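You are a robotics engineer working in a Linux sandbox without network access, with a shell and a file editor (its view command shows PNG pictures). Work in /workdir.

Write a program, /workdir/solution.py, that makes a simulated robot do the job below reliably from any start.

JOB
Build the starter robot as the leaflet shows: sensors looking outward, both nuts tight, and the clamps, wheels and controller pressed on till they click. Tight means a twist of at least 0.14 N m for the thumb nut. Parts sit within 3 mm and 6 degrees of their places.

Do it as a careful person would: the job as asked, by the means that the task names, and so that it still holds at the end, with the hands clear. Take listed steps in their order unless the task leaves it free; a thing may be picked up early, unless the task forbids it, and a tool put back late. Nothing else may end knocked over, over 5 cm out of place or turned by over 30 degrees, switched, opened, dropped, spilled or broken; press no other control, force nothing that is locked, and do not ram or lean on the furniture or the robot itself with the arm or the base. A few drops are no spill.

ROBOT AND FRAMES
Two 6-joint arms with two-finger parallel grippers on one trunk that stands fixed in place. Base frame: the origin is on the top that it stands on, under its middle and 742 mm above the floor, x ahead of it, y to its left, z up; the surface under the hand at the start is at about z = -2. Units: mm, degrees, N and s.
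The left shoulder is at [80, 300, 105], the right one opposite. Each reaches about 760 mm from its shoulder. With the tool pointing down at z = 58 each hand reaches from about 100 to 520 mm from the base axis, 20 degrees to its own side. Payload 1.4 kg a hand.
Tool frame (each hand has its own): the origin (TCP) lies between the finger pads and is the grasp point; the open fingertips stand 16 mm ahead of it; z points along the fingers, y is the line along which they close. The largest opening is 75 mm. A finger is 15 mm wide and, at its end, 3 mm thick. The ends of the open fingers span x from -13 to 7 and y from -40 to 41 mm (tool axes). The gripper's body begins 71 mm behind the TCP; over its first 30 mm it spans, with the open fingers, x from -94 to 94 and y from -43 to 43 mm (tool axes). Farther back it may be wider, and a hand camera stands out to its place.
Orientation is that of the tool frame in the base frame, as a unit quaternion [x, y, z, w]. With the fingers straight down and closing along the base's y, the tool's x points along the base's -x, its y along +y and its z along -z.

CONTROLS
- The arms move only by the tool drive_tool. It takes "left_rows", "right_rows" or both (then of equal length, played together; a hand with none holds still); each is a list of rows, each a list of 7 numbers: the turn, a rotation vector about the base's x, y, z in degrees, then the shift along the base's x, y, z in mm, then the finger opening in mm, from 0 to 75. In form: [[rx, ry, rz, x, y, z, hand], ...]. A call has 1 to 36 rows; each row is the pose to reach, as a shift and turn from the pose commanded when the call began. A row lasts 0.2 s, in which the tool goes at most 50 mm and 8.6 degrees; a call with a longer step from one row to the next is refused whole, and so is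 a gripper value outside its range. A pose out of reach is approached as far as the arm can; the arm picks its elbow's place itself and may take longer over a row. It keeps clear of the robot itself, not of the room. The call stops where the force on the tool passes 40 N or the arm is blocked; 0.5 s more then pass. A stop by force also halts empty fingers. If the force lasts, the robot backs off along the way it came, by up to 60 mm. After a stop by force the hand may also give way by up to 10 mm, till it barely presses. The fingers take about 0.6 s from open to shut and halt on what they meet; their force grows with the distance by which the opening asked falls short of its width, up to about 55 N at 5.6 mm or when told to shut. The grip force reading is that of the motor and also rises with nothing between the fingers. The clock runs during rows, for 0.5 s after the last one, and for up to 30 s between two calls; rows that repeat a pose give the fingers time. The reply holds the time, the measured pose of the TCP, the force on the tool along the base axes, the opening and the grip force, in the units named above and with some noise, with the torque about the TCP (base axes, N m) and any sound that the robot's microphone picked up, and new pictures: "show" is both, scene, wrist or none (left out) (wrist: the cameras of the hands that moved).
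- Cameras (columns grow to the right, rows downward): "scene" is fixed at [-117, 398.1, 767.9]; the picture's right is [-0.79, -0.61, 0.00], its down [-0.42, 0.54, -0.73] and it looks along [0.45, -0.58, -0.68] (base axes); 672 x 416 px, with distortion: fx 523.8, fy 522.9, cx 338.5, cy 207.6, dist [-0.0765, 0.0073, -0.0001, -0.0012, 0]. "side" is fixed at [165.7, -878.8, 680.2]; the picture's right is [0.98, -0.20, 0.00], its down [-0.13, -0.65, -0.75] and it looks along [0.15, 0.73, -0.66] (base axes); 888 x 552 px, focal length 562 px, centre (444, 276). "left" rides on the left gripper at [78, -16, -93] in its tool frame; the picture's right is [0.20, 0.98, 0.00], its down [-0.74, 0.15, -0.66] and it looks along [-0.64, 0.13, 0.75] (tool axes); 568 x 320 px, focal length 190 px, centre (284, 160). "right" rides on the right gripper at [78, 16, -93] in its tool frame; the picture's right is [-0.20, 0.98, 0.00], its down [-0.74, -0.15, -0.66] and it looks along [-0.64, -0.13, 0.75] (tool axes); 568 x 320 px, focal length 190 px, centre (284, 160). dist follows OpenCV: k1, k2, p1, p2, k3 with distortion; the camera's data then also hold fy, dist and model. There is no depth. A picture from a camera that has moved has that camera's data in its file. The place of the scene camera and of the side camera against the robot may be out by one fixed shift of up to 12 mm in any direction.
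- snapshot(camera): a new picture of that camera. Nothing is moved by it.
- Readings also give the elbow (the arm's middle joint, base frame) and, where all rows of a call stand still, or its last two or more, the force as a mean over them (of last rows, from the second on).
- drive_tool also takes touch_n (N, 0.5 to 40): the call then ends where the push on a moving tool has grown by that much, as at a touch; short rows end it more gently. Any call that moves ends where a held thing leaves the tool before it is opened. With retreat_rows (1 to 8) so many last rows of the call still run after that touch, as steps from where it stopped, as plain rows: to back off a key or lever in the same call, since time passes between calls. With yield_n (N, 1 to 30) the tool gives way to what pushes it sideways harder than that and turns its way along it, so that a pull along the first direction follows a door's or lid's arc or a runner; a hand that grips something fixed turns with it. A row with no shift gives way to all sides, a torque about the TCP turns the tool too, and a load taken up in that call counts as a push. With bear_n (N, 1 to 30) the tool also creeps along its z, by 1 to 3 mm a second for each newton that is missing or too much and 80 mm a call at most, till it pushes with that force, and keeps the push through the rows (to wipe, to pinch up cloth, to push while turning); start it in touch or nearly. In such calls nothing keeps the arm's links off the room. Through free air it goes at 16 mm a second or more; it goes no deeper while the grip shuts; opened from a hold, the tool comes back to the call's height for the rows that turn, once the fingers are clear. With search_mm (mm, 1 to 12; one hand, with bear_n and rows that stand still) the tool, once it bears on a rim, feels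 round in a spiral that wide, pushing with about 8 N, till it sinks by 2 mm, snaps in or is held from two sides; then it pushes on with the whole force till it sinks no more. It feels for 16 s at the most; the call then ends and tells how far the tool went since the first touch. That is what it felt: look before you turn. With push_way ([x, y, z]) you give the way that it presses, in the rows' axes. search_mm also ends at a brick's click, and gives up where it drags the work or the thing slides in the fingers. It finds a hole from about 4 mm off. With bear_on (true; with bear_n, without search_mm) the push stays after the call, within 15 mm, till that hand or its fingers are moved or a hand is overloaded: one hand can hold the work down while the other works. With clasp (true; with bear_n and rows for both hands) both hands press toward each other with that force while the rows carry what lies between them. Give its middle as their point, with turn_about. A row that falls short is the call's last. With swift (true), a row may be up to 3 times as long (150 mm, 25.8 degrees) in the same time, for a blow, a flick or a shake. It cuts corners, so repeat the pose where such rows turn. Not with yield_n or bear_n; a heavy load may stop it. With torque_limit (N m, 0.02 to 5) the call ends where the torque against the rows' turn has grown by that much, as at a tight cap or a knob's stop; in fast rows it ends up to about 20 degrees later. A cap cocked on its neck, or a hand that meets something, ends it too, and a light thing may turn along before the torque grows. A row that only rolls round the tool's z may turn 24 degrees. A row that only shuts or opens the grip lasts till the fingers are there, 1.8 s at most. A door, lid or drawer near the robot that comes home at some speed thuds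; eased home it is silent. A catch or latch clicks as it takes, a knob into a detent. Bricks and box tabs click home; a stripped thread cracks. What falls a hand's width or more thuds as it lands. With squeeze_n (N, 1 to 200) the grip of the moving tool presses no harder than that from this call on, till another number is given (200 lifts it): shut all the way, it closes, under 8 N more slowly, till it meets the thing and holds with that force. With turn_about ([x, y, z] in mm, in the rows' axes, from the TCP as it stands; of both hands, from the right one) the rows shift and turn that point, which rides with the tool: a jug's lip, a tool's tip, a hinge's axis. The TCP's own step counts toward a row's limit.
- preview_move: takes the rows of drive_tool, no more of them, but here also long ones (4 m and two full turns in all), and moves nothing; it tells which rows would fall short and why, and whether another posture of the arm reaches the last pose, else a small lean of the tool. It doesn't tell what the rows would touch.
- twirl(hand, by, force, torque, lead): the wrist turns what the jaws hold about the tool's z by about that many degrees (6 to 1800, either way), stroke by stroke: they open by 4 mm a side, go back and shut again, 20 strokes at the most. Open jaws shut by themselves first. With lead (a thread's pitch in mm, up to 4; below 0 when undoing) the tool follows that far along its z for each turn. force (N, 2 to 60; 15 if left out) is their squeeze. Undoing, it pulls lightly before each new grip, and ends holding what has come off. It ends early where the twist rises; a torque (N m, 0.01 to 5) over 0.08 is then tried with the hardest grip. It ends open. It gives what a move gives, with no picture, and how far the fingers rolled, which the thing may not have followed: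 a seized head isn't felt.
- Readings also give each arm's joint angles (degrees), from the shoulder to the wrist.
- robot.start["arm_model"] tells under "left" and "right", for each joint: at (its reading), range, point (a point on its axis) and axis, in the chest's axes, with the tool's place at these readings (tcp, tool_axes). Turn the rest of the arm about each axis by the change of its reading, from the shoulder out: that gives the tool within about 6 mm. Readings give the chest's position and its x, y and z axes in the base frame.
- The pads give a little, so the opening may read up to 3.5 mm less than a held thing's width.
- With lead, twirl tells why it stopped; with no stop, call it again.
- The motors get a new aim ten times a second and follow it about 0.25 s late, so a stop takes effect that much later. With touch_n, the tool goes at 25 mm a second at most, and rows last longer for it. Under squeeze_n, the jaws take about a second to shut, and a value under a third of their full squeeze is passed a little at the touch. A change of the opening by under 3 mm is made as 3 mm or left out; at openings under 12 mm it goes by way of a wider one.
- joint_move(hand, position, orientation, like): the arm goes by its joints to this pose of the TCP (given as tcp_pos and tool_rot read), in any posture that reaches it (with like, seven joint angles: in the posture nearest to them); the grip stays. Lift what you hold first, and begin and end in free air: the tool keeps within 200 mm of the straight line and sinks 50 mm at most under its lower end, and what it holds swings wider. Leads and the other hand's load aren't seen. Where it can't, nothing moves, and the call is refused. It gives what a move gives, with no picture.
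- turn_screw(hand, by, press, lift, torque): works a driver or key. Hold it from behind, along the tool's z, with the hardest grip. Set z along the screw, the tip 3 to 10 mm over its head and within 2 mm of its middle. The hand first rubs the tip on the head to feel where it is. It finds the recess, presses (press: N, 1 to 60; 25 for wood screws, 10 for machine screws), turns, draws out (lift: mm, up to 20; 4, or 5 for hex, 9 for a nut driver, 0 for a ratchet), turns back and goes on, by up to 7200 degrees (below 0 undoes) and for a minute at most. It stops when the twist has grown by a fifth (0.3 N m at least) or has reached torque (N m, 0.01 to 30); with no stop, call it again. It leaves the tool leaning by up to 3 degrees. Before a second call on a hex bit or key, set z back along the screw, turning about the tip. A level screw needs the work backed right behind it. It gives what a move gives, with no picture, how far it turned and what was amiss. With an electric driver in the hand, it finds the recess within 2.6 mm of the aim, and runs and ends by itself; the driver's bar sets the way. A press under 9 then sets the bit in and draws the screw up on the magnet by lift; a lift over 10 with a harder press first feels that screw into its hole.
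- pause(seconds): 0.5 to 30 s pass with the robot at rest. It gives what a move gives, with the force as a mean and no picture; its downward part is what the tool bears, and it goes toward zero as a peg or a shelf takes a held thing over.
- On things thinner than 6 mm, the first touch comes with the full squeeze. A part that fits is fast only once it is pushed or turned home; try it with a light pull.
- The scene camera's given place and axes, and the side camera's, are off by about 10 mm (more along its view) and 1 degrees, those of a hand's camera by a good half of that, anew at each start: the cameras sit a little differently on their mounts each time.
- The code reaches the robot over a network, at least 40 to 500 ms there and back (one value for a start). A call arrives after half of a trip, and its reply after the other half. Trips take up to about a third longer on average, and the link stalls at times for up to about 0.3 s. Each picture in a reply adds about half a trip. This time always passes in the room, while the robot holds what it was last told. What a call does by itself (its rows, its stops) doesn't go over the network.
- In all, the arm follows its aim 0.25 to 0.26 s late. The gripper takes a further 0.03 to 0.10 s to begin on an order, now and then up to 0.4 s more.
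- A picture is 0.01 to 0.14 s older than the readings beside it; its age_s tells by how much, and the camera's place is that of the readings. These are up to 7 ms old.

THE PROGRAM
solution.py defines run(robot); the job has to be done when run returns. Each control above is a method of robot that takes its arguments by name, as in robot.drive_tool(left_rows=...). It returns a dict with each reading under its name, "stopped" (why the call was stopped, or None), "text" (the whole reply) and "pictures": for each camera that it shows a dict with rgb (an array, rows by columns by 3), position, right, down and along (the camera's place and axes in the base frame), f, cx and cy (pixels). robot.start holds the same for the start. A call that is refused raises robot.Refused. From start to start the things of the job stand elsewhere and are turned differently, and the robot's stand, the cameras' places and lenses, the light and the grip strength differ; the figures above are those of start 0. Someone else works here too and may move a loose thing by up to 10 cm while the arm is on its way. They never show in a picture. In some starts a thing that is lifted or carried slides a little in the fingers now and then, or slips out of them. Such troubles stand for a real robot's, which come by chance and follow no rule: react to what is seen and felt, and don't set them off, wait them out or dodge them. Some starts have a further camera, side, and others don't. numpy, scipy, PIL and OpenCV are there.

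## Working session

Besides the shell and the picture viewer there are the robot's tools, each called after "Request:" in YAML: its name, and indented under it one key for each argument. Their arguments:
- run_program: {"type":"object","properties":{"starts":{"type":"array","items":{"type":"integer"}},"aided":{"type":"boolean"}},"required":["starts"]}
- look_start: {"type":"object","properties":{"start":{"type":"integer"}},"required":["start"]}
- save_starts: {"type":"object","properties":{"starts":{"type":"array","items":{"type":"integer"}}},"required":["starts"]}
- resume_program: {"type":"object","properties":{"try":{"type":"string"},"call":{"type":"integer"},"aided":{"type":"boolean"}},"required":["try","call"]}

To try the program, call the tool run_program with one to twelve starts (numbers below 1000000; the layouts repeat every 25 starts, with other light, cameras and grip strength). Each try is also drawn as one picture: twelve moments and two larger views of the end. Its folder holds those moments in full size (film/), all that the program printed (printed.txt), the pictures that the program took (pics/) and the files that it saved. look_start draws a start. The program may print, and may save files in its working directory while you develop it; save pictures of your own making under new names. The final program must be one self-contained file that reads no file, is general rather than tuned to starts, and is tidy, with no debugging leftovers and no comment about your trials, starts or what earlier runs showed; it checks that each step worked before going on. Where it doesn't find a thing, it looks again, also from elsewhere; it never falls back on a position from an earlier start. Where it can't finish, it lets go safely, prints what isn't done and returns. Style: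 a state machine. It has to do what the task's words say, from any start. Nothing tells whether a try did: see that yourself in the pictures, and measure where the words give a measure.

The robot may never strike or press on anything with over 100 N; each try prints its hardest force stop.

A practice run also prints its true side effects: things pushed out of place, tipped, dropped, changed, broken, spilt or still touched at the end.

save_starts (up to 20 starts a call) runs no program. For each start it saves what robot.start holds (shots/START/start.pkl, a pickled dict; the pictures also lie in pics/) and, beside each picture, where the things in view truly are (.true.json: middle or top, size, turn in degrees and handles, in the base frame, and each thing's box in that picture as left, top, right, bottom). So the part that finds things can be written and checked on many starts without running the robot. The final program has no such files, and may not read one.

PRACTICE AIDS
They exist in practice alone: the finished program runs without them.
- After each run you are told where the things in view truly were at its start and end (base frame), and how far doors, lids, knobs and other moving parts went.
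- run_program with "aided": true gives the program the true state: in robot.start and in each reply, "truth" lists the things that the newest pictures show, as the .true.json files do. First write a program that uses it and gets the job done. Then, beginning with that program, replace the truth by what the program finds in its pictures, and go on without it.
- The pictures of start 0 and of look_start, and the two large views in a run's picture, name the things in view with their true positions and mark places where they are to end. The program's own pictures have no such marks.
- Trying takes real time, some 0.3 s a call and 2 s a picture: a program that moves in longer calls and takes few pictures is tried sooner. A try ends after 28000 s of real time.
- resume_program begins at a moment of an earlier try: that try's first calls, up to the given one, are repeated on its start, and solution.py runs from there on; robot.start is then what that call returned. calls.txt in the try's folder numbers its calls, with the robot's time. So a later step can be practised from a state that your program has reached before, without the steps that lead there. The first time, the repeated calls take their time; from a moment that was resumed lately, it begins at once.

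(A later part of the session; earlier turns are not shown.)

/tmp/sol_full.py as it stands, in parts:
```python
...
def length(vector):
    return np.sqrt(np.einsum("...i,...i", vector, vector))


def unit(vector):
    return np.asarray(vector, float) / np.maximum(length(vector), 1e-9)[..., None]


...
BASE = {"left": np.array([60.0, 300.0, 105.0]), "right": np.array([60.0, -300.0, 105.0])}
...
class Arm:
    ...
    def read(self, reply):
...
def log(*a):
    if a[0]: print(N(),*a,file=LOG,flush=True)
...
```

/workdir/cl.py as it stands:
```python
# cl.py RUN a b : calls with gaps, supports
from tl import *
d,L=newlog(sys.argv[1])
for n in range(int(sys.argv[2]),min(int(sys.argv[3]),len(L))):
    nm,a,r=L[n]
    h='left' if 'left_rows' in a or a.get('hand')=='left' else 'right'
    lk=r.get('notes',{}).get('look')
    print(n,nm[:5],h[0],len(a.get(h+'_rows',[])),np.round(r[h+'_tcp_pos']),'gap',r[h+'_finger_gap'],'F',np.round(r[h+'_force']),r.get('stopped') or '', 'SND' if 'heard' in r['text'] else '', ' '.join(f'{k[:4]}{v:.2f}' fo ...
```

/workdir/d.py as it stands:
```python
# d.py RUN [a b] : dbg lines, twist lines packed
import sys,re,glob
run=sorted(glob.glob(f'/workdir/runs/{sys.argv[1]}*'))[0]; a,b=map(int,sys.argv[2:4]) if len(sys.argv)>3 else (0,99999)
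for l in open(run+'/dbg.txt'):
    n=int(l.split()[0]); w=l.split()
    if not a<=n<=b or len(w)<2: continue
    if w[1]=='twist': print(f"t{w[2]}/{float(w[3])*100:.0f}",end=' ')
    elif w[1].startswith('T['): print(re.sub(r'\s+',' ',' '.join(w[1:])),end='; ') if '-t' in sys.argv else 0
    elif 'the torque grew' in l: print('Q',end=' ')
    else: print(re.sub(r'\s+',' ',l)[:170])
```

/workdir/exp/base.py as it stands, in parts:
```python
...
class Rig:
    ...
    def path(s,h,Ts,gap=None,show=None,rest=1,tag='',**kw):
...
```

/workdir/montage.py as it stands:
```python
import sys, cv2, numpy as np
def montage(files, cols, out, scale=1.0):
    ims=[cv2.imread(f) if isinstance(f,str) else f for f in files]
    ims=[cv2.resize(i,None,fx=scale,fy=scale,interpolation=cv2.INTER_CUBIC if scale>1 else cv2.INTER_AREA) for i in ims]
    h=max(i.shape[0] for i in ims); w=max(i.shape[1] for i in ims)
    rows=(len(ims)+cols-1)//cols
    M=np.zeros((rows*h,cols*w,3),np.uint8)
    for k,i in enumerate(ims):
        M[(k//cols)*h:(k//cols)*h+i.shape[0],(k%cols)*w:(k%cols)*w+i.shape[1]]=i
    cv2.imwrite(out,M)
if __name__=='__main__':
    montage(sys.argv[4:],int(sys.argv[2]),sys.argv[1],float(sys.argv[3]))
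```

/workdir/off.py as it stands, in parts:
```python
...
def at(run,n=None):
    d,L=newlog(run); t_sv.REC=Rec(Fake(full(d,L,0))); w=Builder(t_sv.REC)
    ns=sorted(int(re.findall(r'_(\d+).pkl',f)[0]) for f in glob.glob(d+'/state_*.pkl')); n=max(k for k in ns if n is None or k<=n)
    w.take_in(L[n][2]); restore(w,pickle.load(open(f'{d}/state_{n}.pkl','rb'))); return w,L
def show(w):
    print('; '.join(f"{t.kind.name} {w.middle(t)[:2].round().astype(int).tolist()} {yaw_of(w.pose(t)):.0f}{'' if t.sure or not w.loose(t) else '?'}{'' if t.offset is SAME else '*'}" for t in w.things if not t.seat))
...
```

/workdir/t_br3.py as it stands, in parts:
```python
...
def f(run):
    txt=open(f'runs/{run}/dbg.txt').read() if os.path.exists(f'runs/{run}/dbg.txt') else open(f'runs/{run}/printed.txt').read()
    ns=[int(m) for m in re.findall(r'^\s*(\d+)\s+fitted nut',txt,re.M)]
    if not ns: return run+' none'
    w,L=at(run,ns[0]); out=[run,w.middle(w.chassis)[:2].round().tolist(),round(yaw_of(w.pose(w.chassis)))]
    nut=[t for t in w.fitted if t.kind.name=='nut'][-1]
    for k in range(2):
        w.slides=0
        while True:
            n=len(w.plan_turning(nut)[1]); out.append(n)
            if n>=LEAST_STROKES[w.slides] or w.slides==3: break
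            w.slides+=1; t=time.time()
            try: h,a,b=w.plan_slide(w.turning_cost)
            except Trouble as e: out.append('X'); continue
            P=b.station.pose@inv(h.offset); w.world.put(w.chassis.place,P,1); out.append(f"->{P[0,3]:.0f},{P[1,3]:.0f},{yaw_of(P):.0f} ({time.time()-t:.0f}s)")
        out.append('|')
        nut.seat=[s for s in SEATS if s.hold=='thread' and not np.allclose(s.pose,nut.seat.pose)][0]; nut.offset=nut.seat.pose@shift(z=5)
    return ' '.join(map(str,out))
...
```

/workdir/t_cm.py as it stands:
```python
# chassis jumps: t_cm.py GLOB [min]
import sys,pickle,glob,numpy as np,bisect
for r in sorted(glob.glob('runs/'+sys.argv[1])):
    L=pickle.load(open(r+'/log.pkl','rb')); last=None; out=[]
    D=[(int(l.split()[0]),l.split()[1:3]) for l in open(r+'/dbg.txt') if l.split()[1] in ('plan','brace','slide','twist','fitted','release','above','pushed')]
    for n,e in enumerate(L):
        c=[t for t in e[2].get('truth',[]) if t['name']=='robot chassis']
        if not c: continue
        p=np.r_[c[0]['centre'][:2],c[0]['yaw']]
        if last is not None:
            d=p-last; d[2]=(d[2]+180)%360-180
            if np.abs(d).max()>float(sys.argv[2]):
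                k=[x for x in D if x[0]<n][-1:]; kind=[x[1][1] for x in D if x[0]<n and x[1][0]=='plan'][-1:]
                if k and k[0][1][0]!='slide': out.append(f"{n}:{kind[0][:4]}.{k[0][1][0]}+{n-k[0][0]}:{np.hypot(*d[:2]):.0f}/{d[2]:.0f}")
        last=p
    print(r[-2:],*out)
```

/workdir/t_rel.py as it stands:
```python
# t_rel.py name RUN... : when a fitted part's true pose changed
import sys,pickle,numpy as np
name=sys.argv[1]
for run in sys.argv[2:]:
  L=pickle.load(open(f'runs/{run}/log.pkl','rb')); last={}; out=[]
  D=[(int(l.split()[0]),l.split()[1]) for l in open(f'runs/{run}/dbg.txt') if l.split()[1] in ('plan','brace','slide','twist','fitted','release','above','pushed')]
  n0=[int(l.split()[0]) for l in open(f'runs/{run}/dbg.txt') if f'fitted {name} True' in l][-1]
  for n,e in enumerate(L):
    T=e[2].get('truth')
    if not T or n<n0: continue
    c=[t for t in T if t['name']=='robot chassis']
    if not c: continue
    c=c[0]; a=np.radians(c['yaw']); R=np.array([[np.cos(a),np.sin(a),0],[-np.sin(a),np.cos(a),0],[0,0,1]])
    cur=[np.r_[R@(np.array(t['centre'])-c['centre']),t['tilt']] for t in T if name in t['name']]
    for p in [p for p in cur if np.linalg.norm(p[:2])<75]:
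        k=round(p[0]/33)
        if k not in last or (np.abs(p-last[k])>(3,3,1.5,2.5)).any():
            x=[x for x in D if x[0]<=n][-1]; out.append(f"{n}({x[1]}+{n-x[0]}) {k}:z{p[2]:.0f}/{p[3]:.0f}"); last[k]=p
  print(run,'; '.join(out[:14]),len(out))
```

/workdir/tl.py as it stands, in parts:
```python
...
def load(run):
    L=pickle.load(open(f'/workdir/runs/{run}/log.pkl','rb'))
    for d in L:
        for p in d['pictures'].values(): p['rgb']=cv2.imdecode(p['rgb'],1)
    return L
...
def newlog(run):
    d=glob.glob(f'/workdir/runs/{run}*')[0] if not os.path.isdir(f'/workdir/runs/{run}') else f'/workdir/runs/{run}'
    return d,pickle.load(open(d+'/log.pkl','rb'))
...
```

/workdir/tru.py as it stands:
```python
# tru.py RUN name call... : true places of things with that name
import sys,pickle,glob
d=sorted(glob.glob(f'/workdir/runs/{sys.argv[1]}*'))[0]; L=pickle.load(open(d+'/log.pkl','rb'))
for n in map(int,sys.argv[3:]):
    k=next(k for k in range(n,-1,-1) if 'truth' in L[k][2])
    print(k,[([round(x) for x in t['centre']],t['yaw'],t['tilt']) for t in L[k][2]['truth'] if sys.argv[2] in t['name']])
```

```bash
cd /workdir && python3 d.py 055_start78 400 460 | cut -c1-165 | grep -v " in \["; python3 d.py 055_start78 585 600 | cut -c1-165; python3 d.py 055_start78 660 790 | cut -c1-165 | grep -v " in \[" | tail -12; python3 t_rel.py sensor 055_start79 | cut -c1-600
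```

```text
408 picked -0.8 [-0. -0. 0. 0.6 0.3 -1.4] 
412 above [ 0. 0. 0. -0.7 0.1 10.4] T[246, 205, 16]-133/0 [-1 0 10]/1 
416 pushed [ 0.4 -0.2 -0.1 -0.5 0.6 2. ] 15 T[246, 205, 16]-133/0 [0 1 2]/1 
420 wiggled [-0.8 -0.1 -0.4 1.4 2.3 3.5] [-1.3 1.8 0.1] T[246, 203, 16]-133/0 [0 1 2]/0 
422 pushed [-1.1 -0.2 -0.4 -0.3 0.4 1.3] 20 T[247, 203, 16]-133/0 [0 1 0]/1 
424 release 6.0 0.2 
425 fitted sensor False 2.6 0.74 T[247, 203, 16]-133/0 [0 1 0]/1 
434 release 6.0 0.2 
435 fitted sensor False 3.8 0.73 T[247, 202, 16]-133/0 [ 0 1 -1]/0 
435 TROUBLE Trouble('the sensor is not fast') [('fasten', 2707)] 
446 release 10.0 0.1 
447 fitted sensor False 3.8 0.75 T[247, 202, 16]-132/0 [ 1 0 -1]/0 
447 TROUBLE Trouble('the sensor is not fast') [('fasten', 2707)] 
586 release 9.0 0.4 
587 fitted spacer True -0.4 0.77 T[293, 170, 16]-128/0 [ 0 0 -1]/0 
587 TROUBLE Awkward('no hand gets at the place of the spacer') [('choose', 2881), ('choose', 2620), ('plan', 2051)] 
587 slide left [ 0. 0. 105. 0. -45. 0.] 49 4 6 6 
595 release 10.0 -0.1 
597 plan spacer 3 left [520.3 92.8] [339.6 150.9] [11, 11] 
664 picked -1.3 [-0. 0.2 -0. 0.3 0.2 -1.8] 
668 above [ 0. 0.1 0.1 0.7 -0.3 12. ] T[292, 125, 16]-27/0 [ 44 -13 -38]/0 
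672 release 10.0 0.0 
673 fitted nut False 5.4 0.52 T[291, 124, 16]-27/0 [ 44 -11 -38]/0 
673 brace ('right', 32) 56 
673 TROUBLE Awkward('the two hands have no room at the nut') [('fasten', 2705), ('screw_down', 2545)] 
673 slide left [ 0. 0. 45. 15. 0. 0.] 5 0 1 1 
681 release 4.699999999999999 0.5 
683 brace ('right', 17) 176 
t1/2 t1/2 t1/2 t1/3 t1/2 t1/2 t1/4 t1/2 t1/4 t1/2 t1/2 t1/2 t13/25 t4/31 789 TROUBLE Unhandy('no hand can take the nut') [('choose', 2881), ('choose', 2620), ('plan'
789 TROUBLE Trouble('the nut is out of reach') [('draw_near', 2698)] 
055_start79 393(plan+0) 1:z2/5; 393(plan+0) -1:z2/1; 393(plan+0) 0:z2/2 3
```

```bash
cd /workdir && cat src/g_arms.py; python3 cl.py 055_start77 440 453 | cut -c1-150; python3 d.py 055_start77 410 424 | grep plan
```

```text
# ------------------------------------------------------------------ moving one arm

READING_SIGNS = {"left": np.array([-1, 1, 1, 1, -1, -1]), "right": np.ones(6)}
STIFFNESS = np.array([80.0, 80, 80, 10, 10, 10])
STICKING = np.array([1.3, 1.3, 1.3, 3, 3, 3])
WIDE = 75.0


class Trouble(Exception):
    """A step did not work out."""


class Refusal(Trouble):
    """The robot refused a call."""


class Lost(Trouble):
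    """A thing is not where it was thought to be."""

    def __init__(self, thing):
        super().__init__(f"the {thing.kind.name} is not where it was")
        self.thing = thing


class Unhandy(Trouble):
    """A part lies where no hand can take it."""

    def __init__(self, thing):
        super().__init__(f"no hand can take the {thing.kind.name}")
        self.thing = thing


class Awkward(Trouble):
    """The chassis stands badly for the next step."""


class Arm:
    """One arm with its readings, its camera and what it holds. Poses given to it are true ones."""

    def __init__(self, hand, world, call):
        self.hand, self.world, self.call = hand, world, call
        self.joints = self.command = self.held = self.grasp = self.first_hold = None
        self.gap = self.opening = WIDE
        self.force, self.torque, self.free_lag = np.zeros(3), np.zeros(3), np.zeros(6)
        self.mount, self.samples, self.bumps, self.busy = MOUNTS[hand], [], [], False

    def read(self, reply):
        angles = np.array(reply[self.hand + "_joint angles"])[[0, 1, 3, 4, 5, 6]] - (0, 0, 0, 0, 90, 0)
        pose = shift(*reply[self.hand + "_tcp_pos"])
        pose[:3, :3] = Rotation.from_quat(reply[self.hand + "_tool_rot"]).as_matrix()
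        pose[:3, :3] = between(forward(self.hand, angles * READING_SIGNS[self.hand]), pose, 0.4)[:3, :3]
        joints = inverse(self.hand, pose)
        if self.joints is not None and np.abs(joints - self.joints).max() > 0.3:
            self.world.travel(self.hand, np.abs(joints - self.joints).max())
        self.joints, self.gap = joints, reply[self.hand + "_finger_gap"]
        self.force = np.array(reply.get(self.hand + "_mean force", reply[self.hand + "_force"]))
        self.torque = np.array(reply[self.hand + "_torque"])

    @property
    def tool(self):
        return self.world.tool(self.hand, self.joints)

    @property
    def camera(self):
        return self.tool @ self.mount

    def joints_for(self, pose):
        return self.world.joints(self.hand, pose)

    @property
    def lag(self):
        """By how much the soft joints trail their command."""
        return np.zeros(6) if self.command is None else self.command - self.joints

    def anchor(self):
        """Sets the command to where the arm is; where that is refused, it is taken to be there."""
        self.command = np.clip(self.joints, LOWEST + 1, HIGHEST - 1)
        pose = forward(self.hand, self.command)
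        with contextlib.suppress(Refusal):
            self.call("joint_move", hand=self.hand, position=pose[:3, 3].tolist(),
                      orientation=Rotation.from_matrix(pose[:3, :3]).as_quat().tolist())

    def send(self, commands, opening=None, show=None, **options):
        """One row for each commanded posture, and more where a step is too long for one."""
        if opening is not None:
            self.opening = float(np.clip(opening, 0, WIDE))
        if self.command is None:
            self.anchor()
        steps = itertools.pairwise([self.command, *np.clip(commands, LOWEST + 0.3, HIGHEST - 0.3)])
        commands = [joints for step in steps for joints in postures_between(self.hand, *step, 49)]
        for first in range(0, len(commands), 36):
            start, part = forward(self.hand, self.command), commands[first:first + 36]
            rows = [np.r_[apart(start, forward(self.hand, joints)), self.opening].tolist() for joints in part]
            if show and first + 36 >= len(commands):
                options["show"] = show
            self.command = None
            reply = self.call("drive_tool", **{self.hand + "_rows": rows}, **options)
            if reply["stopped"] or "out of reach" in reply["text"]:
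                self.command = self.joints if "now the measured one" in reply["text"] else None
                break
            self.command = part[-1]
        return reply

    def play(self, postures, opening=None, **options):
        """Goes through the postures, leading the joints by as much as they trail now."""
        return self.send(np.add(postures, self.lag), opening, **options)

    def ease(self, lag, **options):
        """Takes back the push that has built up since the joints trailed by lag."""
        return self.send(postures_between(self.hand, self.joints + self.lag, self.joints + lag, 8), **options)

    def posture(self, pose):
        """The joints for a pose; where the arm's reach ends, the tool leans outward instead of falling short."""
        outward = np.r_[unit(np.cross(pose[:3, 3] - BASE[self.hand], (0, 0, 1))), 0, 0, 0]
        for lean in range(30):
            joints = self.joints_for(moved(pose, lean * outward))
            if joints[2] > LOWEST[2] + 3 and joints[3] < HIGHEST[3] - 2:
                break
        return joints

    def line(self, goal, pace=20.0):
        """The postures on the straight way to goal, pace mm apart at most."""
        start = self.tool
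        step = to_step(inv(start) @ goal)
        count = int(max(length(step[:3]) / min(8, pace / 2), length(step[3:]) / pace)) + 1
        return [self.posture(between(start, goal, (index + 1) / count)) for index in range(count)]

    def move(self, goal, pace=20.0, **options):
        """Goes straight to the goal, with no more lead than the joints need in free air."""
        postures, lag = self.line(goal, pace), np.clip(self.lag, self.free_lag - STICKING, self.free_lag + STICKING)
        return self.send(np.add(postures + postures[-1:] * ("show" in options), lag), **options)

    def settle(self, goal, tolerance=1.0):
        """Creeps up to the goal, again and again while the sticking joints leave the tool short of it; gives the miss."""
        for count in range(5):
            miss = length(apart(self.tool, goal)[3:])
            if miss < tolerance or count == 4 or length(self.force) > 12:
                return miss
            self.move(goal, 3)

    def grip(self, opening, **options):
        return self.play([self.joints], opening, **options)

    def strain(self, joints, point, force, moment=(0, 0, 0)):
        """By how much to lead the soft joints so that the hand puts this force (N) and moment (N mm) on a point."""
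        frames = joint_frames(self.hand, joints)
        point = carry(frames[-1] @ inv(self.world.tool(self.hand, joints)), point)
        torques = np.array([(np.cross(point - frame[:3, 3], force) + moment) @ frame[:3, axis] for frame, axis in zip(frames, AXES)])
        return torques / 1000 / STIFFNESS / RAD


440 drive r 2 [378. -53.  58.] gap 17.1 F [ 0.  0. -0.]   nut0.48 chas0.56 spac0.61 sens0.59 deck0.52
441 drive r 2 [378. -53.  56.] gap 17.1 F [-0.  1.  0.]   nut0.51 chas0.56 spac0.65 sens0.62 deck0.54
442 drive r 5 [378. -53.  50.] gap 17.1 F [-2. -2. -1.]   nut0.51 chas0.57 spac0.66 sens0.59 deck0.53
443 drive r 4 [379. -52.  49.] gap 17.1 F [0. 2. 2.]   nut0.50 chas0.54 spac0.67 sens0.56 deck0.52
444 drive r 8 [365. -62.  43.] gap 17.1 F [ 2.  3. 12.]   
445 drive r 5 [367. -62.  45.] gap 17.1 F [-2. -1.  0.]   nut0.50 chas0.53 spac0.64 sens0.58 deck0.53
446 drive r 2 [367. -62.  45.] gap 17.1 F [-1. -0. -0.]   
447 drive r 2 [367. -62.  45.] gap 17.1 F [-2. -2. -0.]   
448 drive r 2 [367. -62.  45.] gap 17.1 F [-4. -3. -2.]   
449 drive r 2 [368. -62.  45.] gap 17.1 F [-1. -1. -0.]   
450 drive r 9 [354. -72.  36.] gap 17.1 F [ 4.  5. 17.]   
451 drive r 6 [353. -73.  40.] gap 17.1 F [-3. -2.  2.]   nut0.52 chas0.43 sens0.65 sens0.05 deck0.55
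452 drive r 1 [354. -74.  40.] gap 17.1 F [-0.  1.  1.]   
414 plan sensor 0 right [ 382.7 -227.4] [359.5 -64.7] [0, 0] 
```

```bash
cd /workdir && cat > t_sp.py <<'E'
# sensor pushes: tool shift (inward, across), force (inward, across, down), chassis shift & tilt during the push
from tl import *
rows=[]
for run in sorted(os.path.basename(r) for g in sys.argv[1:] for r in glob.glob(f'runs/{g}')):
    if not os.path.exists(f'runs/{run}/log.pkl'): continue
    d,L=newlog(run); kind=None; out=[]
    for l in open(d+'/dbg.txt'):
        w=l.split()
        if len(w)>2 and w[1]=='plan': kind=w[2]
        if len(w)>2 and w[1]=='pushed' and kind=='sensor':
            n=int(w[0]); hand='left' if 'left_rows' in L[n][1] else 'right'
            def ch(k):
                T=next(e[2]['truth'] for e in L[k::-1] if any('chassis' in t['name'] for t in e[2].get('truth',[]))); return [t for t in T if 'chassis' in t['name']][0]
            a,b=ch(n-2),ch(n); p0,p1=(np.array(L[k][2][hand+'_tcp_pos']) for k in (n-2,n-1)); F=np.array(L[n-1][2][hand+'_force'])
            R=Rotation.from_quat(L[n-2][2][hand+'_tool_rot']).as_matrix()
            u=unit(np.r_[np.array(a['centre'][:2])-p0[:2],0]); u=unit(R[:,0]*(1,1,0))*np.sign(u@R[:,0]); v=np.cross((0,0,1),u); rad=unit((p0-BASE[hand])*(1,1,0))
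            err=np.array(re.search(r'\[(.*?)\]',l)[1].split(),float); f=int(l.split(']')[1].split()[0])
            rows.append((run,n,f,(p1-p0)@u,(p1-p0)@v,-F@u,-F@v,F[2],np.subtract(b['centre'],a['centre'])@u,R[:,0]@u,R[:,2]@u,rad@u,length((p0-BASE[hand])[:2]),err[5]))
A=np.array([r[2:] for r in rows]); print(len(A))
print('f du dv Fu Fv Fz chas xu zu radu r h')
for r in rows:
    if abs(r[3])>4.5 or abs(r[8])>3: print(r[0][2:],r[1],*[f'{v:.1f}' for v in r[2:]])
for f in (15,20,27):
  for sx in (1,-1):
    m=(A[:,0]==f)&(A[:,7]*sx>0)
    if m.any(): print(f,sx,m.sum(),A[m][:,1:7].mean(0).round(1),A[m][:,1:7].std(0).round(1))
pickle.dump(rows,open('/tmp/sp.pkl','wb'))
E
python3 t_sp.py '048_*' '052_*' '055_*'
```

```text
220
f du dv Fu Fv Fz chas xu zu radu r h
8_start50 428 20.0 6.7 0.9 2.9 -0.6 18.8 5.3 -1.0 -0.1 0.9 189.9 0.6
8_start52 383 15.0 19.3 -4.3 2.8 1.4 9.1 5.6 1.0 -0.1 -1.0 418.3 -2.3
8_start52 385 20.0 20.2 -2.5 2.3 0.0 15.4 21.8 1.0 -0.0 -1.0 399.6 -3.4
8_start52 469 15.0 9.8 -8.6 3.1 -2.4 12.4 10.6 1.0 -0.1 -0.6 378.2 -1.3
8_start52 549 15.0 17.1 5.3 0.8 0.8 8.3 7.1 1.0 -0.1 -0.9 374.3 4.6
8_start52 567 20.0 29.2 10.3 3.0 1.3 14.3 29.8 1.0 -0.1 -0.9 369.5 -0.9
8_start58 351 15.0 4.2 1.7 0.2 0.7 10.0 3.1 -1.0 -0.0 1.0 226.6 -0.0
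8_start60 346 15.0 5.1 -3.8 2.3 -1.8 13.5 2.6 -1.0 -0.0 -0.3 444.9 -0.4
8_start60 408 27.0 5.4 -1.0 2.5 3.1 24.3 0.0 1.0 -0.2 -0.4 462.1 1.3
8_start62 502 20.0 5.0 -0.2 3.1 -0.4 17.8 0.4 1.0 -0.2 -0.6 382.5 0.3
8_start64 306 20.0 4.6 -2.0 3.1 -2.1 17.7 0.6 -1.0 0.0 -0.2 444.2 0.3
8_start64 444 20.0 7.4 -0.5 6.5 0.8 17.0 4.5 1.0 -0.2 -1.0 477.2 -0.6
2_start51 315 27.0 5.5 3.4 4.9 2.3 24.6 1.2 -1.0 -0.0 -0.1 326.2 3.1
2_start51 320 33.0 7.5 4.7 7.2 3.1 27.4 2.2 -1.0 -0.0 -0.1 326.1 2.7
2_start51 359 20.0 8.8 0.2 2.9 1.2 18.6 3.1 1.0 -0.2 -0.7 350.1 0.5
2_start51 397 15.0 5.1 -2.1 1.5 -0.9 12.0 3.8 1.0 -0.1 -1.0 367.0 -0.0
2_start61 381 15.0 4.6 0.7 2.9 -0.2 11.2 0.0 -1.0 0.0 0.0 343.5 -0.7
2_start63 316 15.0 7.2 -3.3 3.4 -0.4 12.1 4.2 -1.0 -0.2 -0.6 287.4 -0.3
2_start65 412 15.0 4.7 0.4 0.4 -0.5 14.2 0.0 -0.9 -0.4 0.1 368.0 -0.7
2_start71 370 20.0 3.8 -1.2 4.3 -0.7 14.5 3.1 -1.0 -0.0 0.8 311.8 -0.4
2_start72 353 20.0 5.6 -0.6 3.1 -0.3 18.6 3.0 1.0 -0.0 -1.0 245.4 -0.1
5_start75 393 20.0 6.4 0.8 2.7 0.5 18.6 5.3 -1.0 -0.1 0.9 189.1 1.4
5_start76 321 20.0 6.0 2.7 3.5 0.2 17.0 4.1 -1.0 -0.0 -0.1 325.7 0.0
5_start76 344 15.0 8.2 1.2 3.2 0.4 11.2 5.3 1.0 -0.2 -0.7 349.4 -1.2
5_start76 346 20.0 4.6 0.7 3.6 0.4 18.5 0.0 1.0 -0.2 -0.7 345.1 -1.7
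5_start77 387 15.0 13.9 -9.7 1.2 0.0 9.9 15.2 1.0 -0.1 -0.7 410.8 -0.7
5_start77 435 15.0 4.6 -1.6 3.2 -0.3 14.8 0.0 1.0 -0.1 -1.0 401.7 5.9
5_start77 445 15.0 16.5 -2.5 3.2 0.6 11.7 16.3 1.0 -0.1 -1.0 403.8 2.4
5_start77 451 20.0 17.6 -2.1 6.4 0.4 17.2 18.4 1.0 -0.0 -1.0 389.3 0.9
5_start77 511 15.0 12.1 -1.5 -0.5 -0.2 3.5 14.4 1.0 0.1 -1.0 292.3 0.6
5_start77 513 20.0 10.3 -0.8 1.0 -0.2 10.0 10.8 1.0 0.2 -1.0 278.8 -4.4
5_start78 488 27.0 5.9 -0.3 5.9 -0.1 24.9 2.2 -1.0 -0.2 1.0 212.6 3.5
5_start78 491 33.0 5.7 -0.4 7.9 0.1 29.9 0.8 -1.0 -0.2 1.0 216.3 3.8
5_start80 436 20.0 8.7 -0.7 3.2 -0.0 17.8 8.5 -1.0 -0.0 1.0 256.9 0.6
5_start80 488 20.0 5.5 0.6 5.6 0.6 16.1 3.2 -1.0 -0.2 0.6 284.5 0.3
5_start81 383 20.0 4.6 -2.8 4.8 0.5 17.7 2.1 1.0 -0.2 -1.0 491.1 -0.9
5_start81 407 15.0 5.0 -0.6 2.3 1.2 11.9 1.0 1.0 -0.2 -0.7 477.3 0.4
5_start81 409 20.0 5.8 -0.1 2.8 0.5 19.7 1.0 1.0 -0.2 -0.7 476.5 0.6
5_start85 366 15.0 3.1 -1.2 4.7 -2.1 13.0 4.2 1.0 -0.3 -0.8 463.3 5.1
5_start85 372 20.0 10.3 -3.4 3.6 -1.8 17.9 10.2 1.0 -0.2 -0.8 458.3 0.5
15 1 61 [ 3.6 -0.7  2.6  0.  11.9  1.6] [4.1 2.2 1.2 1.1 1.8 3.7]
15 -1 51 [ 2.6 -0.1  2.5  0.2 12.3  0.5] [1.4 1.9 1.2 1.1 1.2 0.9]
20 1 52 [ 4.  -0.4  3.3  0.2 17.5  2.4] [5.3 2.  1.2 1.  1.7 5.7]
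20 -1 51 [ 2.8 -0.2  3.4  0.2 18.4  1. ] [1.8 1.7 1.3 1.1 1.6 1.7]
27 1 1 [ 5.4 -1.   2.5  3.1 24.3  0. ] [0. 0. 0. 0. 0. 0.]
27 -1 2 [ 5.7  1.6  5.4  1.1 24.8  1.7] [0.2 1.8 0.5 1.2 0.1 0.5]
```

```bash
cd /workdir && cat src/i_eyes.py; python3 d.py 055_start79 380 400 | cut -c1-165; cat v.py
```

```text
# ------------------------------------------------------------------ keeping track of things with the hand cameras

SEEN, WELL_SEEN = 0.3, 0.5
NUDGES = np.array([(0, 0, 0), (2, 2, 2), (7, 7, 5)])
MOUNT_SLIPS = [(0, 0, 0), *itertools.product((-4, 4), (-5, 5), (-9, 9))]
SLIPS = np.array([(0.7, 1.5, 0.8, 0.5, 0.6, 0.5, 1), (0.7, 1.5, 0.8, 2, 0.6, 2, 5), (2, 10, 2, 3, 0.6, 3, 5)])


class Watcher(Room):
    def fit_mount(self, arm, guess):
        """How well the fingers are seen in the arm's first pictures, and how the camera then sits on the hand."""
        usual, pose, firmness = inv(MOUNTS[arm.hand]), inv(guess), 1 / np.array([0.4, 0.4, 0.4, 5, 5, 10]) ** 2
        for reach, blur in ((20, 8), (14, 5), (10, 3), (6, 2), (4, 1), (3, 0.6)):
            matches = [Match(picture, [(fingers(gap), pose), (housing(arm.hand, gap), pose)], 0, up, reach)
                       for picture, gap, up in arm.samples[len(arm.samples) > 2:]]
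            for _ in range(4):
                back = restep(inv(pose))
                weight, pull = (np.mean(terms, 0) for terms in zip(*[match.pull(pose, blur) for match in matches]))
                pose = pose @ to_pose(np.linalg.solve(weight + (back.T * firmness) @ back,
                                                      pull + back.T @ (firmness * to_step(usual @ inv(pose)))))
        return np.mean([match.support(pose)[0] for match in matches]), inv(pose)

    def picture(self, arm, reply):
        """The picture of a hand's camera in a reply; the first few also tell how that camera is mounted."""
        picture = Picture(reply["pictures"][arm.hand])
        if len(arm.samples) < 6:
            arm.samples.append((picture, arm.gap, arm.camera[2, :3]))
            guesses = [arm.mount] + [MOUNTS[arm.hand] @ shift(*slip) for slip in MOUNT_SLIPS] * (len(arm.samples) < 4)
            arm.mount = max((self.fit_mount(arm, guess) for guess in guesses), key=lambda fit: fit[0])[1]
        return picture

    def in_view(self, arm, picture, farthest):
        """The things that the picture should show, the largest first."""
        sizes = {}
        for thing in self.things:
            middle = carry(inv(arm.camera) @ self.pose(thing), thing.kind.solid.middle)
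            size = thing.kind.solid.radius / max(middle[2], 1) * picture.f
            if middle[2] > 30 and length(middle) < farthest + thing.kind.solid.radius and picture.holds(picture.project(middle), -size / 2):
                sizes[thing] = size
        return sorted(sizes, key=sizes.get, reverse=True)

    def scene(self, arm, things):
        view, hand, other = inv(arm.camera), inv(arm.mount), self.other(arm)
        return ([(thing.kind.solid, view @ self.pose(thing)) for thing in things] +
                [(fingers(arm.gap), hand), (housing(arm.hand, arm.gap), hand)] + [(fingers(other.gap), view @ other.tool)] * other.busy)

    def sighting(self, arm, picture, things, thing, doubts, enough=WELL_SEEN):
        """Fits a thing under ever wider doubts till it is well seen; gives the best fit and the index of its doubt."""
        scene, which, best = self.scene(arm, things), things.index(thing), (Sighting(SAME), 0)
        for index, doubt in enumerate(doubts):
            seen = sight(picture, scene, which, arm.camera[2, :3], doubt + shape_doubt(*scene[which]), gloss=0.6)
            if seen.count > 15 and seen.support > 1.15 * best[0].support:
                best = seen, index
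            if best[0].support > enough:
                break
        return best

    def track(self, arm, picture, things, thing, nudges, least=SEEN):
        """Fits a thing on the table where it is expected, or else as if nudged, and learns from it; gives its support."""
        slopes = self.world.slopes(arm.hand, arm.joints, thing.place, self.pose(thing))
        doubt, own = slopes @ self.world.cov @ slopes.T, slopes[:, thing.place]
        seen, index = self.sighting(arm, picture, things, thing, [2 * doubt + own * nudge ** 2 @ own.T for nudge in nudges])
        if seen.support > least:
            self.world.loosen(thing.place, nudges[index])
            self.world.learn(slopes, seen.weight, seen.pull)
        return seen.support

    def track_riders(self, arm, picture, things, chassis, support):
        """Learns the chassis' place from the deck on it, or from the battery if all else shows poorly; gives the best support."""
        for rider in things:
            if rider.home and rider.kind.solid is DECK:
                support = max(support, self.track(arm, picture, things, rider, NUDGES[:1] if support > SEEN else NUDGES))
            elif rider.home and rider.kind.solid is BATTERY and support < SEEN and chassis in things:
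                if self.track(arm, picture, things, rider, NUDGES, WELL_SEEN) > WELL_SEEN:
                    support = max(self.track(arm, picture, things, chassis, NUDGES[1:2] / 2, SEEN / 2), SEEN)
        return support

    def track_held(self, arm, picture, things, slips):
        """Fits the thing in the fingers, which may have slid, most of all up or down; gives its support."""
        thing, up = arm.held, np.r_[0, 0, 0, arm.tool[2, :3] * (1, 0, 1)]
        thing.offset = arm.first_hold
        ways = restep(shift(z=-PAD) @ thing.offset) @ np.c_[np.eye(6), up]
        doubts = [ways * spread ** 2 @ ways.T for spread in slips]
        seen, index = self.sighting(arm, picture, things, thing, doubts, SEEN)
        if seen.support > SEEN:
            thing.offset = thing.offset @ to_pose(seen.step(thing.kind.solid, doubts[index]))
        return seen.support

    def track_fitted(self, arm, picture, things, thing):
        """Fits a part in its seat, out of which it may stand; gives its support."""
        way = np.r_[0, 0, 0, thing.seat.way @ thing.offset[:3, :3]]
        doubt = np.diag([1, 1, 1, 0.1, 0.1, 0.1]) + 3 ** 2 * np.outer(way, way)
        seen, _ = self.sighting(arm, picture, things, thing, [doubt])
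        if seen.support > SEEN:
            thing.offset = thing.offset @ to_pose(way * (way @ seen.step(thing.kind.solid, doubt)))
        return seen.support

    def spokes_behind(self, picture, scene, index, up):
        """Whether a wheel shows spokes on the side that should have none, or the other way round."""
        pose = scene[index][1]
        side = unit(inv(pose)[:3, 3] - WHEEL.middle)[0]
        hub = picture.project(carry(pose, HUB * (np.sign(side), 1, 1)))
        red = tones(np.maximum(picture.sample(hub[None])[0], 0))[render(scene, picture.rays(hub), up)[0] == index, 1]
        return abs(side) > 0.3 and len(red) > 30 and (np.ptp(np.percentile(red, (30, 92))) > 0.15) != (side > 0)

    def half_turn(self, arm, picture, thing):
        """The half turn by which a close picture shows a part on the table to lie otherwise than was thought, or None."""
        things, kind = self.in_view(arm, picture, 300), thing.kind
        scene, index, up = self.scene(arm, things), things.index(thing), arm.camera[2, :3]
        pose = scene[index][1]

        def support(half):
            scene[index] = kind.solid, pose @ half
            glossy = kind.solid is NUT and (thing.offset @ half)[2, 2] < -0.9
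            doubt = np.diag([0.5, 0.5, 25, 9, 9, 2]) + shape_doubt(*scene[index])
            return sight(picture, scene, index, up, doubt, gloss=0.6).support * (1.5 if glossy else 1)

        if kind.solid is WHEEL:
            return kind.about_turn if self.spokes_behind(picture, scene, index, up) else None
        rivals = [(kind.about_turn, 1.25)] * bool(kind.turned(kind.about_turn) > 90)
        rivals += [(kind.overturn, 1.07)] * bool(kind in self.upset and kind.solid in (NUT, BATTERY) and abs(thing.offset[2, 2]) > 0.9)
        return next((half for half, margin in rivals if support(half) > max(margin * support(SAME), SEEN)), None)

    def turn_about(self, thing, half):
        """Takes it that a part on the table lies turned by this half turn."""
        pose, offset = self.pose(thing) @ half, thing.offset @ half
        thing.offset = min(thing.kind.rests, key=lambda rest: length((offset @ inv(rest))[2] * (20, 20, 20, 1) - (0, 0, 20, 0)))
        self.world.put(thing.place, pose @ inv(thing.offset), 2)

    def look(self, arm, reply, *wanted, slips=SLIPS):
        """Takes in the picture of a reply; gives the support of each thing that it tried."""
        picture = self.picture(arm, reply)
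        things = self.in_view(arm, picture, 300)
        loose = [thing for thing in things if thing.kind.pinches and not thing.seat and not self.holder(thing) and thing not in wanted]
        supports = {thing: self.track_fitted(arm, picture, things, thing) if thing.seat else
                    self.track(arm, picture, things, thing, NUDGES if thing in wanted else NUDGES[:1])
                    for thing in [*wanted, *loose[:3]] if thing in things and not self.holder(thing)}
        for thing in wanted:
            if thing.kind.solid is CHASSIS:
                supports[thing] = self.track_riders(arm, picture, things, thing, supports.get(thing, 0))
        if arm.held in things:
            supports[arm.held] = self.track_held(arm, picture, things, slips)
        return collections.defaultdict(float, supports)


383 above [ 0.1 0.1 0.1 -0.5 0.3 9.8] T[392, 177, 18]-44/0 [-2 -2 11]/2 
384 in [ 0.1 -0.1 0.1 0.4 0.2 6.3] [0. 0.1 0.5] T[392, 177, 18]-44/0 [-1 -2 8]/3 
385 in [ 0.3 -0.4 0. 0.8 0.9 4.5] [0.7 0.7 1. ] T[392, 177, 18]-44/0 [-1 -2 6]/3 
386 in [ 0.5 -0.6 0. 1. 1.4 3.2] [0.3 0.3 1.7] T[392, 177, 18]-44/0 [ 0 -1 5]/3 
388 pushed [ 1.6 0.5 0.9 1. 1.7 -1.5] 15 T[391, 180, 18]-45/0 [-1 0 0]/3 
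390 pushed [ 2.2 0.6 0.7 0.8 1.9 -1.6] 20 T[391, 180, 18]-45/0 [-1 0 0]/3 
392 release 10.0 0.3 
393 fitted sensor True -1.0 0.58 T[391, 180, 18]-45/0 [-1 -1 0]/5 
393 plan spacer 0 left [239.4 166.7] [398.6 242.8] [0, 0] 
# v.py RUN [-s scale] [-c cols] [-b x0,y0,x1,y1] [-n (no overlay)] call...
from tl import *
import argparse
ap=argparse.ArgumentParser(); ap.add_argument('run'); ap.add_argument('calls',nargs='+'); ap.add_argument('-s',type=float,default=2.5); ap.add_argument('-c',type=int,default=2); ap.add_argument('-b',default='174,20,394,220'); ap.add_argument('-n',action='store_true')
a=ap.parse_args(); d,L=newlog(a.run); ims=[]; bx=(0,0,568,320) if a.b=='f' else tuple(map(int,a.b.split(',')))
for c in a.calls:
    n=int(c.rstrip('n')); lk=L[n][2].get('notes',{}).get('look')
    for h in L[n][2]['pictures']:
        if h not in HANDS: continue
        sc=[]
        if lk and lk[0]==h and not a.n and not c.endswith('n'): sc=[(KINDS[k].solid,P) for k,P,_ in lk[3] if k in KINDS]+[(fingers(lk[1]),inv(lk[2]))]
        im=draw(getpic(d,L,n,h),sc,bx,a.s); cv2.putText(im,f'{n} '+(' '.join(f'{k[:4]}{v:.2f}' for k,_,v in lk[3] if v is not None) if lk else ''),(3,14),0,.45,(0,0,255),1); ims.append(im)
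montage(ims,a.c,'/tmp/m.png')
```

```bash
cd /workdir && python3 v.py 055_start78 435 435n -s 3 -b 200,60,380,210 && cp /tmp/m.png /tmp/m1.png && python3 v.py 055_start79 383 393 -s 3 -b 200,60,380,210 && python3 -c "
import cv2,numpy as np
cv2.imwrite('/tmp/m.png',np.vstack([cv2.imread('/tmp/m1.png'),cv2.imread('/tmp/m.png')]))"; python3 d.py 055_start79 355 382 | cut -c1-150; python3 tru.py 055_start79 sensor 366 372 374 375 376 378 390 392 393 500 800 1024
```

```text
355 wiggled [ 0.5 0.9 -0.1 -0.1 -2.6 6.4] [ 0.2 -0.8 -0.5] T[392, 177, 18]-44/0 [-2 1 7]/1 
356 in [ 0.3 0.7 -0.1 0.6 -1.6 5.1] [ 0.1 -1. 3.5] T[392, 177, 18]-44/0 [0 1 5]/1 
357 in [ 0.2 0.6 -0. 0.6 -1.6 5. ] [ 0. -1.6 5.1] T[392, 177, 18]-44/0 [0 1 5]/1 
359 pushed [-0. 1.3 -0.1 0.3 -1.5 2.9] 15 T[392, 177, 18]-44/0 [0 1 3]/1 
362 wiggled [ 0.2 1.5 0.2 1.7 -2.4 3.4] [-1.5 0.9 0.9] T[392, 177, 18]-44/0 [0 0 3]/2 
364 pushed [ 0.6 2.3 -0.3 0.5 -0.9 0.4] 20 T[392, 177, 18]-44/0 [0 0 0]/3 
366 release 7.0 0.2 
367 fitted sensor True 0.6 0.63 T[392, 177, 18]-44/0 [0 0 0]/3 
367 plan sensor 30 left [ 63.5 113.4] [384. 129.3] [-11, -11] 
376 picked -0.5 [-0.1 0.1 -0. -0.8 0.2 2.7] 
366 [([68, 112, 8], 172.0, 0), ([337, 169, 20], -89.0, 1), ([354, 137, 20], -44.0, 3)]
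372 [([68, 112, 8], 172.0, 0), ([337, 169, 20], -89.0, 1), ([354, 137, 20], -44.0, 3)]
374 [([68, 111, 8], 174.0, 4), ([337, 169, 20], -89.0, 1), ([354, 137, 20], -44.0, 3)]
375 [([69, 113, 20], 174.0, 2), ([337, 169, 20], -89.0, 1), ([354, 137, 20], -44.0, 3)]
376 [([72, 113, 55], 174.0, 2), ([337, 169, 20], -89.0, 1), ([354, 137, 20], -44.0, 3)]
378 [([384, 122, 60], 2.0, 3), ([337, 169, 20], -89.0, 1), ([354, 137, 20], -44.0, 3)]
390 [([383, 126, 20], 1.0, 3), ([336, 173, 20], -90.0, 1), ([352, 142, 20], -45.0, 2)]
392 [([382, 125, 20], 0.0, 5), ([336, 173, 20], -90.0, 1), ([352, 142, 20], -45.0, 2)]
393 [([382, 125, 20], 0.0, 5), ([336, 173, 20], -90.0, 1), ([352, 142, 20], -45.0, 2)]
500 [([383, 125, 20], 1.0, 5), ([336, 173, 20], -89.0, 1), ([353, 141, 20], -44.0, 2)]
800 [([381, 124, 20], 0.0, 5), ([335, 173, 20], -91.0, 0), ([351, 141, 20], -46.0, 2)]
1024 [([373, 137, 20], 59.0, 5), ([308, 122, 20], -32.0, 0), ([343, 120, 20], 13.0, 2)]
```

View /tmp/m.png

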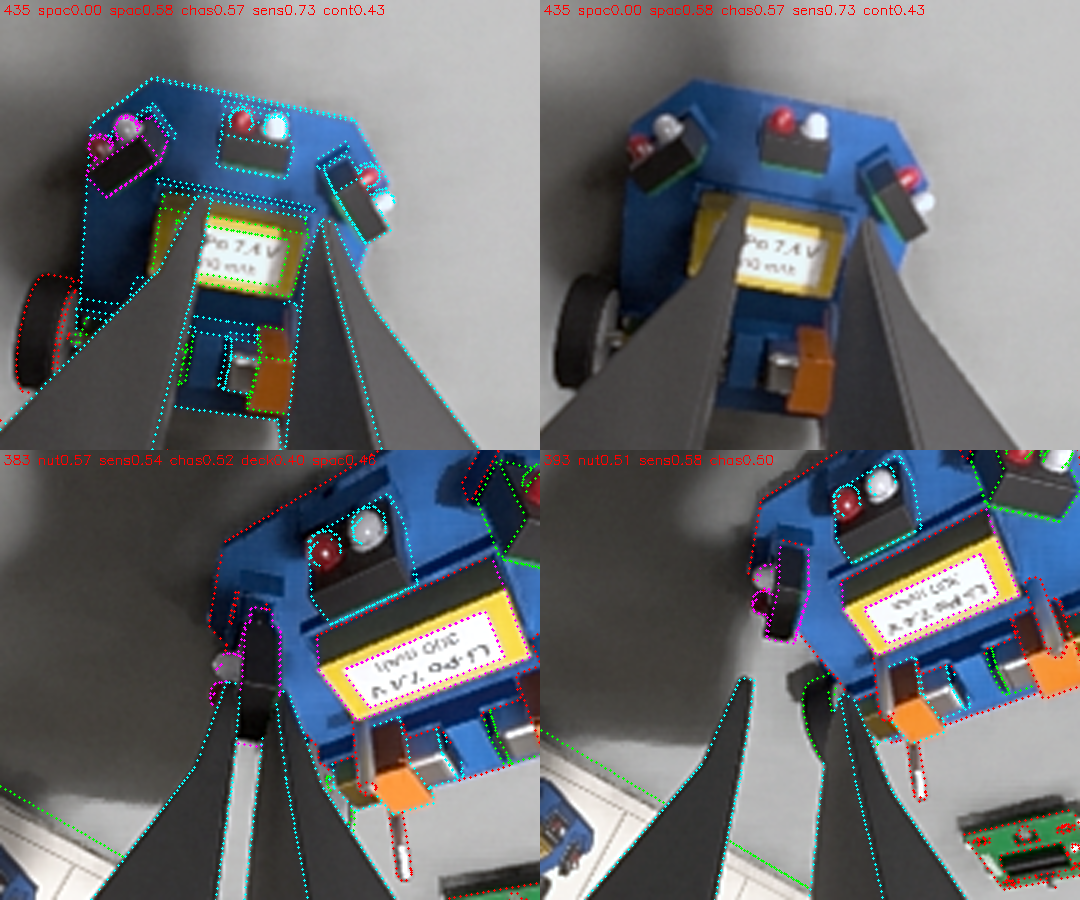

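```bash
cd /workdir && cat > t_tilt.py <<'E'
from tl import *
H=collections.defaultdict(collections.Counter)
for run in sorted(os.path.basename(r) for g in sys.argv[1:] for r in glob.glob(f'runs/{g}')):
    if not os.path.exists(f'runs/{run}/log.pkl') or 'is built' not in open(f'runs/{run}/printed.txt').read(): continue
    d,L=newlog(run); T=next(e[2]['truth'] for e in L[::-1] if 'truth' in e[2])
    for t in T:
        if t['name'].split()[-1] in('sensor','battery','spacer','board','clamp'): H[t['name']][t['tilt']]+=1
for k in H: print(k,sorted(H[k].items()))
E
python3 t_tilt.py '04[0-9]_*' '05[25]_*'; python3 cl.py 055_start77 454 468 | cut -c1-130; python3 tru.py 055_start77 chassis 461 462 463 464 465 466 467; python3 - <<'E'
from off import *
for n in (587,597,660,673,683,789):
    w,L=at('055_start78',n); show(w)
E
grep -h "release" runs/055_*/dbg.txt runs/052_*/dbg.txt runs/048_*/dbg.txt | awk '{printf "%d %s\n", $3, ($4<-0.6?"short":"ok")}' | sort -n | uniq -c | tr '\n' ';'
```

```text
spacer [(0, 171)]
deck board [(0, 43)]
yellow battery [(0, 30), (1, 6), (2, 2), (4, 2), (8, 2), (9, 1)]
wall sensor [(0, 52), (1, 67), (2, 3), (3, 2), (4, 2), (5, 1), (10, 1), (49, 1)]
motor clamp [(0, 82), (90, 4)]
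454 drive r 7 [368. -65.  84.] gap 28.1 F [-1. -2. -1.]   nut0.49 chas0.50 sens0.49 sens0.00 deck0.54
455 drive r 5 [342. -83.  94.] gap 32.0 F [ 1.  1. -0.]   nut0.49 chas0.55 sens0.00 deck0.53
456 drive r 3 [352. -74.  79.] gap 32.0 F [ 1. -0.  1.]   nut0.53 chas0.55 sens0.05 deck0.54
457 drive r 4 [349. -74.  69.] gap 32.0 F [ 1. -0.  1.]   
458 drive r 4 [350. -74.  60.] gap 32.0 F [1. 0. 0.]   nut0.53 chas0.55 sens0.03 deck0.51
459 drive r 5 [348. -75.  47.] gap 32.0 F [0. 0. 0.]   
460 drive r 1 [348. -75.  46.] gap 32.0 F [-1.  0. -1.]   
461 drive r 1 [349. -75.  46.] gap 32.0 F [ 0.  0. -0.]   
462 drive r 1 [350. -75.  47.] gap 32.0 F [-1. -0.  0.]   
463 drive r 1 [351. -74.  49.] gap 17.3 F [ 2.  1. -0.]   
464 drive r 15 [ 292. -123.   28.] gap 17.1 F [ 1.  2. 15.]   
465 drive r 5 [ 290. -125.   33.] gap 17.1 F [2. 1. 1.]   nut0.54 chas0.30 sens0.12 deck0.52
466 drive r 1 [ 290. -125.   32.] gap 19.1 F [-0. -1.  2.]   
467 drive r 7 [ 311. -109.   66.] gap 19.1 F [-0. -2. -2.]   nut0.50 chas0.15 sens0.20 sens0.10 deck0.53
461 [([315, -126, 26], 132.0, 2)]
462 [([315, -126, 26], 132.0, 2)]
463 [([315, -126, 26], 133.0, 2)]
464 [([259, -172, 45], 133.0, 31)]
465 [([256, -175, 42], 133.0, 25)]
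466 [([252, -179, 29], 134.0, 4)]
467 [([273, -163, 54], 133.0, 11)]
leaflet [547, -54] -136; strip [190, -59] 45; nut [307, -4] -14; nut [312, 127] 1; chassis [287, 168] -128; spacer [520, 93] 18; deck [528, 229] -115; controller [372, 422] -32; wheel stand [339, 345] 49; wheel stand [159, 25] -114
leaflet [547, -54] -136; strip [190, -59] 45; nut [307, -4] -14; nut [313, 127] 1; chassis [288, 123] -27; spacer [520, 93] 22; deck [528, 229] -115; controller [372, 422] -32; wheel stand [339, 345] 49; wheel stand [159, 25] -114
leaflet [547, -54] -136; strip [190, -59] 45; nut [307, -4] -14; nut [313, 127] 1; chassis [287, 123] -27; controller [372, 422] -32; wheel stand [339, 345] 49; wheel stand [159, 25] -114; deck stand [528, 229] -115
leaflet [547, -54] -136; strip [190, -59] 45; nut [313, 127] 1; chassis [286, 122] -28; controller [372, 422] -32; wheel stand [339, 345] 49; wheel stand [159, 25] -114; deck stand [528, 229] -115
leaflet [547, -54] -136; strip [190, -59] 45; nut [313, 127] 1; chassis [300, 122] 16; controller [372, 422] -32; wheel stand [339, 345] 49; wheel stand [159, 25] -114; deck stand [528, 229] -115
leaflet [547, -54] -136; strip [190, -59] 45; nut [313, 128] 1; chassis [299, 123] 18; controller [372, 422] -32; wheel stand [339, 345] 49; wheel stand [159, 25] -114; deck stand [528, 229] -115
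      1 0 ok;     61 2 ok;      1 2 short;     47 3 ok;      1 3 short;     70 4 ok;    166 5 ok;     41 6 ok;     54 7 ok;     92 8 ok;     85 9 ok;    346 10 ok;
```

```bash
cd /workdir && python3 t_cm.py '055_*' 12 | cut -c1-330; python3 d.py 055_start78 448 560 | cut -c1-135 | grep -v " in \[" | head -36
```

```text
75
76
77 386:sens.above+3:17/0 444:sens.above+3:16/1 450:sens.pushed+5:18/0 464:sens.fitted+10:72/0 467:sens.release+1:26/-1
78 462:sens.fitted+15:164/132 469:sens.plan+1:161/-132 470:sens.plan+2:21/-1
79
80
81
83 67:moto.fitted+11:226/-65 74:moto.plan+1:234/67 77:moto.plan+4:77/-116 78:moto.plan+5:41/114 79:moto.plan+6:51/-48 80:moto.plan+7:287/123 81:moto.plan+8:57/-99 82:moto.plan+9:54/14 83:moto.plan+10:340/46 87:moto.plan+14:408/-45 88:moto.plan+15:350/7 89:moto.plan+16:46/78 90:moto.plan+17:137/-62 91:moto.plan+18:91/-27 92:moto.
85
86
87
88
461 picked -0.8 [-0. -0.3 -0. 0.2 0. 1. ] 
466 set 13.3 
466 TROUBLE Trouble('something lies where the sensor was to be put') [('put_aside', 2670), ('set_down', 2167)] 
468 plan sensor 4 left [409.3 152.8] [202.3 234.8] [11] 
476 above [ 0.2 -0.2 -0.4 -0.1 -2. 10.3] T[277, 178, 20]-129/4 [1 0 3]/1 
480 pushed [-0.2 0. 0.3 -0. -0.1 3. ] 15 T[280, 176, 16]-128/0 [0 2 0]/1 
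482 wiggled [-0.1 0. 0.5 -1. 3.7 3.8] [-0.7 0.5 -0.2] T[284, 174, 16]-128/0 [0 2 0]/1 
484 pushed [-0.3 0.1 0.3 0.1 -0.1 3.7] 20 T[285, 173, 16]-128/0 [0 0 0]/1 
486 wiggled [ 0. 0.1 0.3 -0.1 3.2 3.6] [-0.3 0.6 -0.5] T[288, 171, 16]-128/0 [0 0 0]/1 
488 pushed [-0.2 0.2 0.5 0. -0.4 3.5] 27 T[290, 170, 16]-128/0 [0 1 0]/1 
489 wiggled [-0.1 0.1 0.7 -1. 0.8 3.2] [-2. 1.4 -0.3] T[291, 169, 16]-128/0 [0 0 0]/1 
491 pushed [ 0. 0.1 0.8 0.1 -0.2 3.8] 33 T[292, 169, 16]-128/0 [0 1 0]/1 
493 release 8.0 0.1 
494 fitted sensor False 3.9 0.73 T[292, 168, 16]-128/0 [0 1 0]/1 
503 release 10.0 0.1 
504 fitted sensor True 2.4 0.64 T[292, 168, 16]-128/0 [0 1 0]/1 
504 plan spacer 0 left [260.6 78.8] [345.9 162.3] [0, 0] 
513 picked -1.1 [-0. 0.2 0. 0.3 0.2 1.6] 
517 above [-0. 0.1 0.1 -0.6 -0.1 39.6] T[292, 168, 16]-128/0 [-1 0 40]/0 
527 pushed [-0. 0.2 -0. 0.2 -0. -0.8] 6 T[292, 168, 16]-128/0 [ 0 -1 -1]/0 
529 release 5.0 -0.2 
530 fitted spacer True 0.1 0.73 T[292, 168, 16]-128/0 [ 0 -1 -1]/0 
530 plan spacer 13 left [528.4 368.7] [307.7 182.2] [-11, -11] 
540 picked -0.7 [-0. -0.2 -0. 0.1 0.1 0.3] 
544 above [-0.4 -0.1 -0.2 0.6 -0.2 32.4] T[292, 168, 16]-128/0 [ 0 -1 32]/0 
553 release 9.0 0.4 
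554 fitted spacer True -0.1 0.7 T[295, 170, 16]-128/0 [ 0 -1 -1]/0 
554 plan spacer 14 left [110. 0.5] [279.1 143.5] [0, 0] 
```

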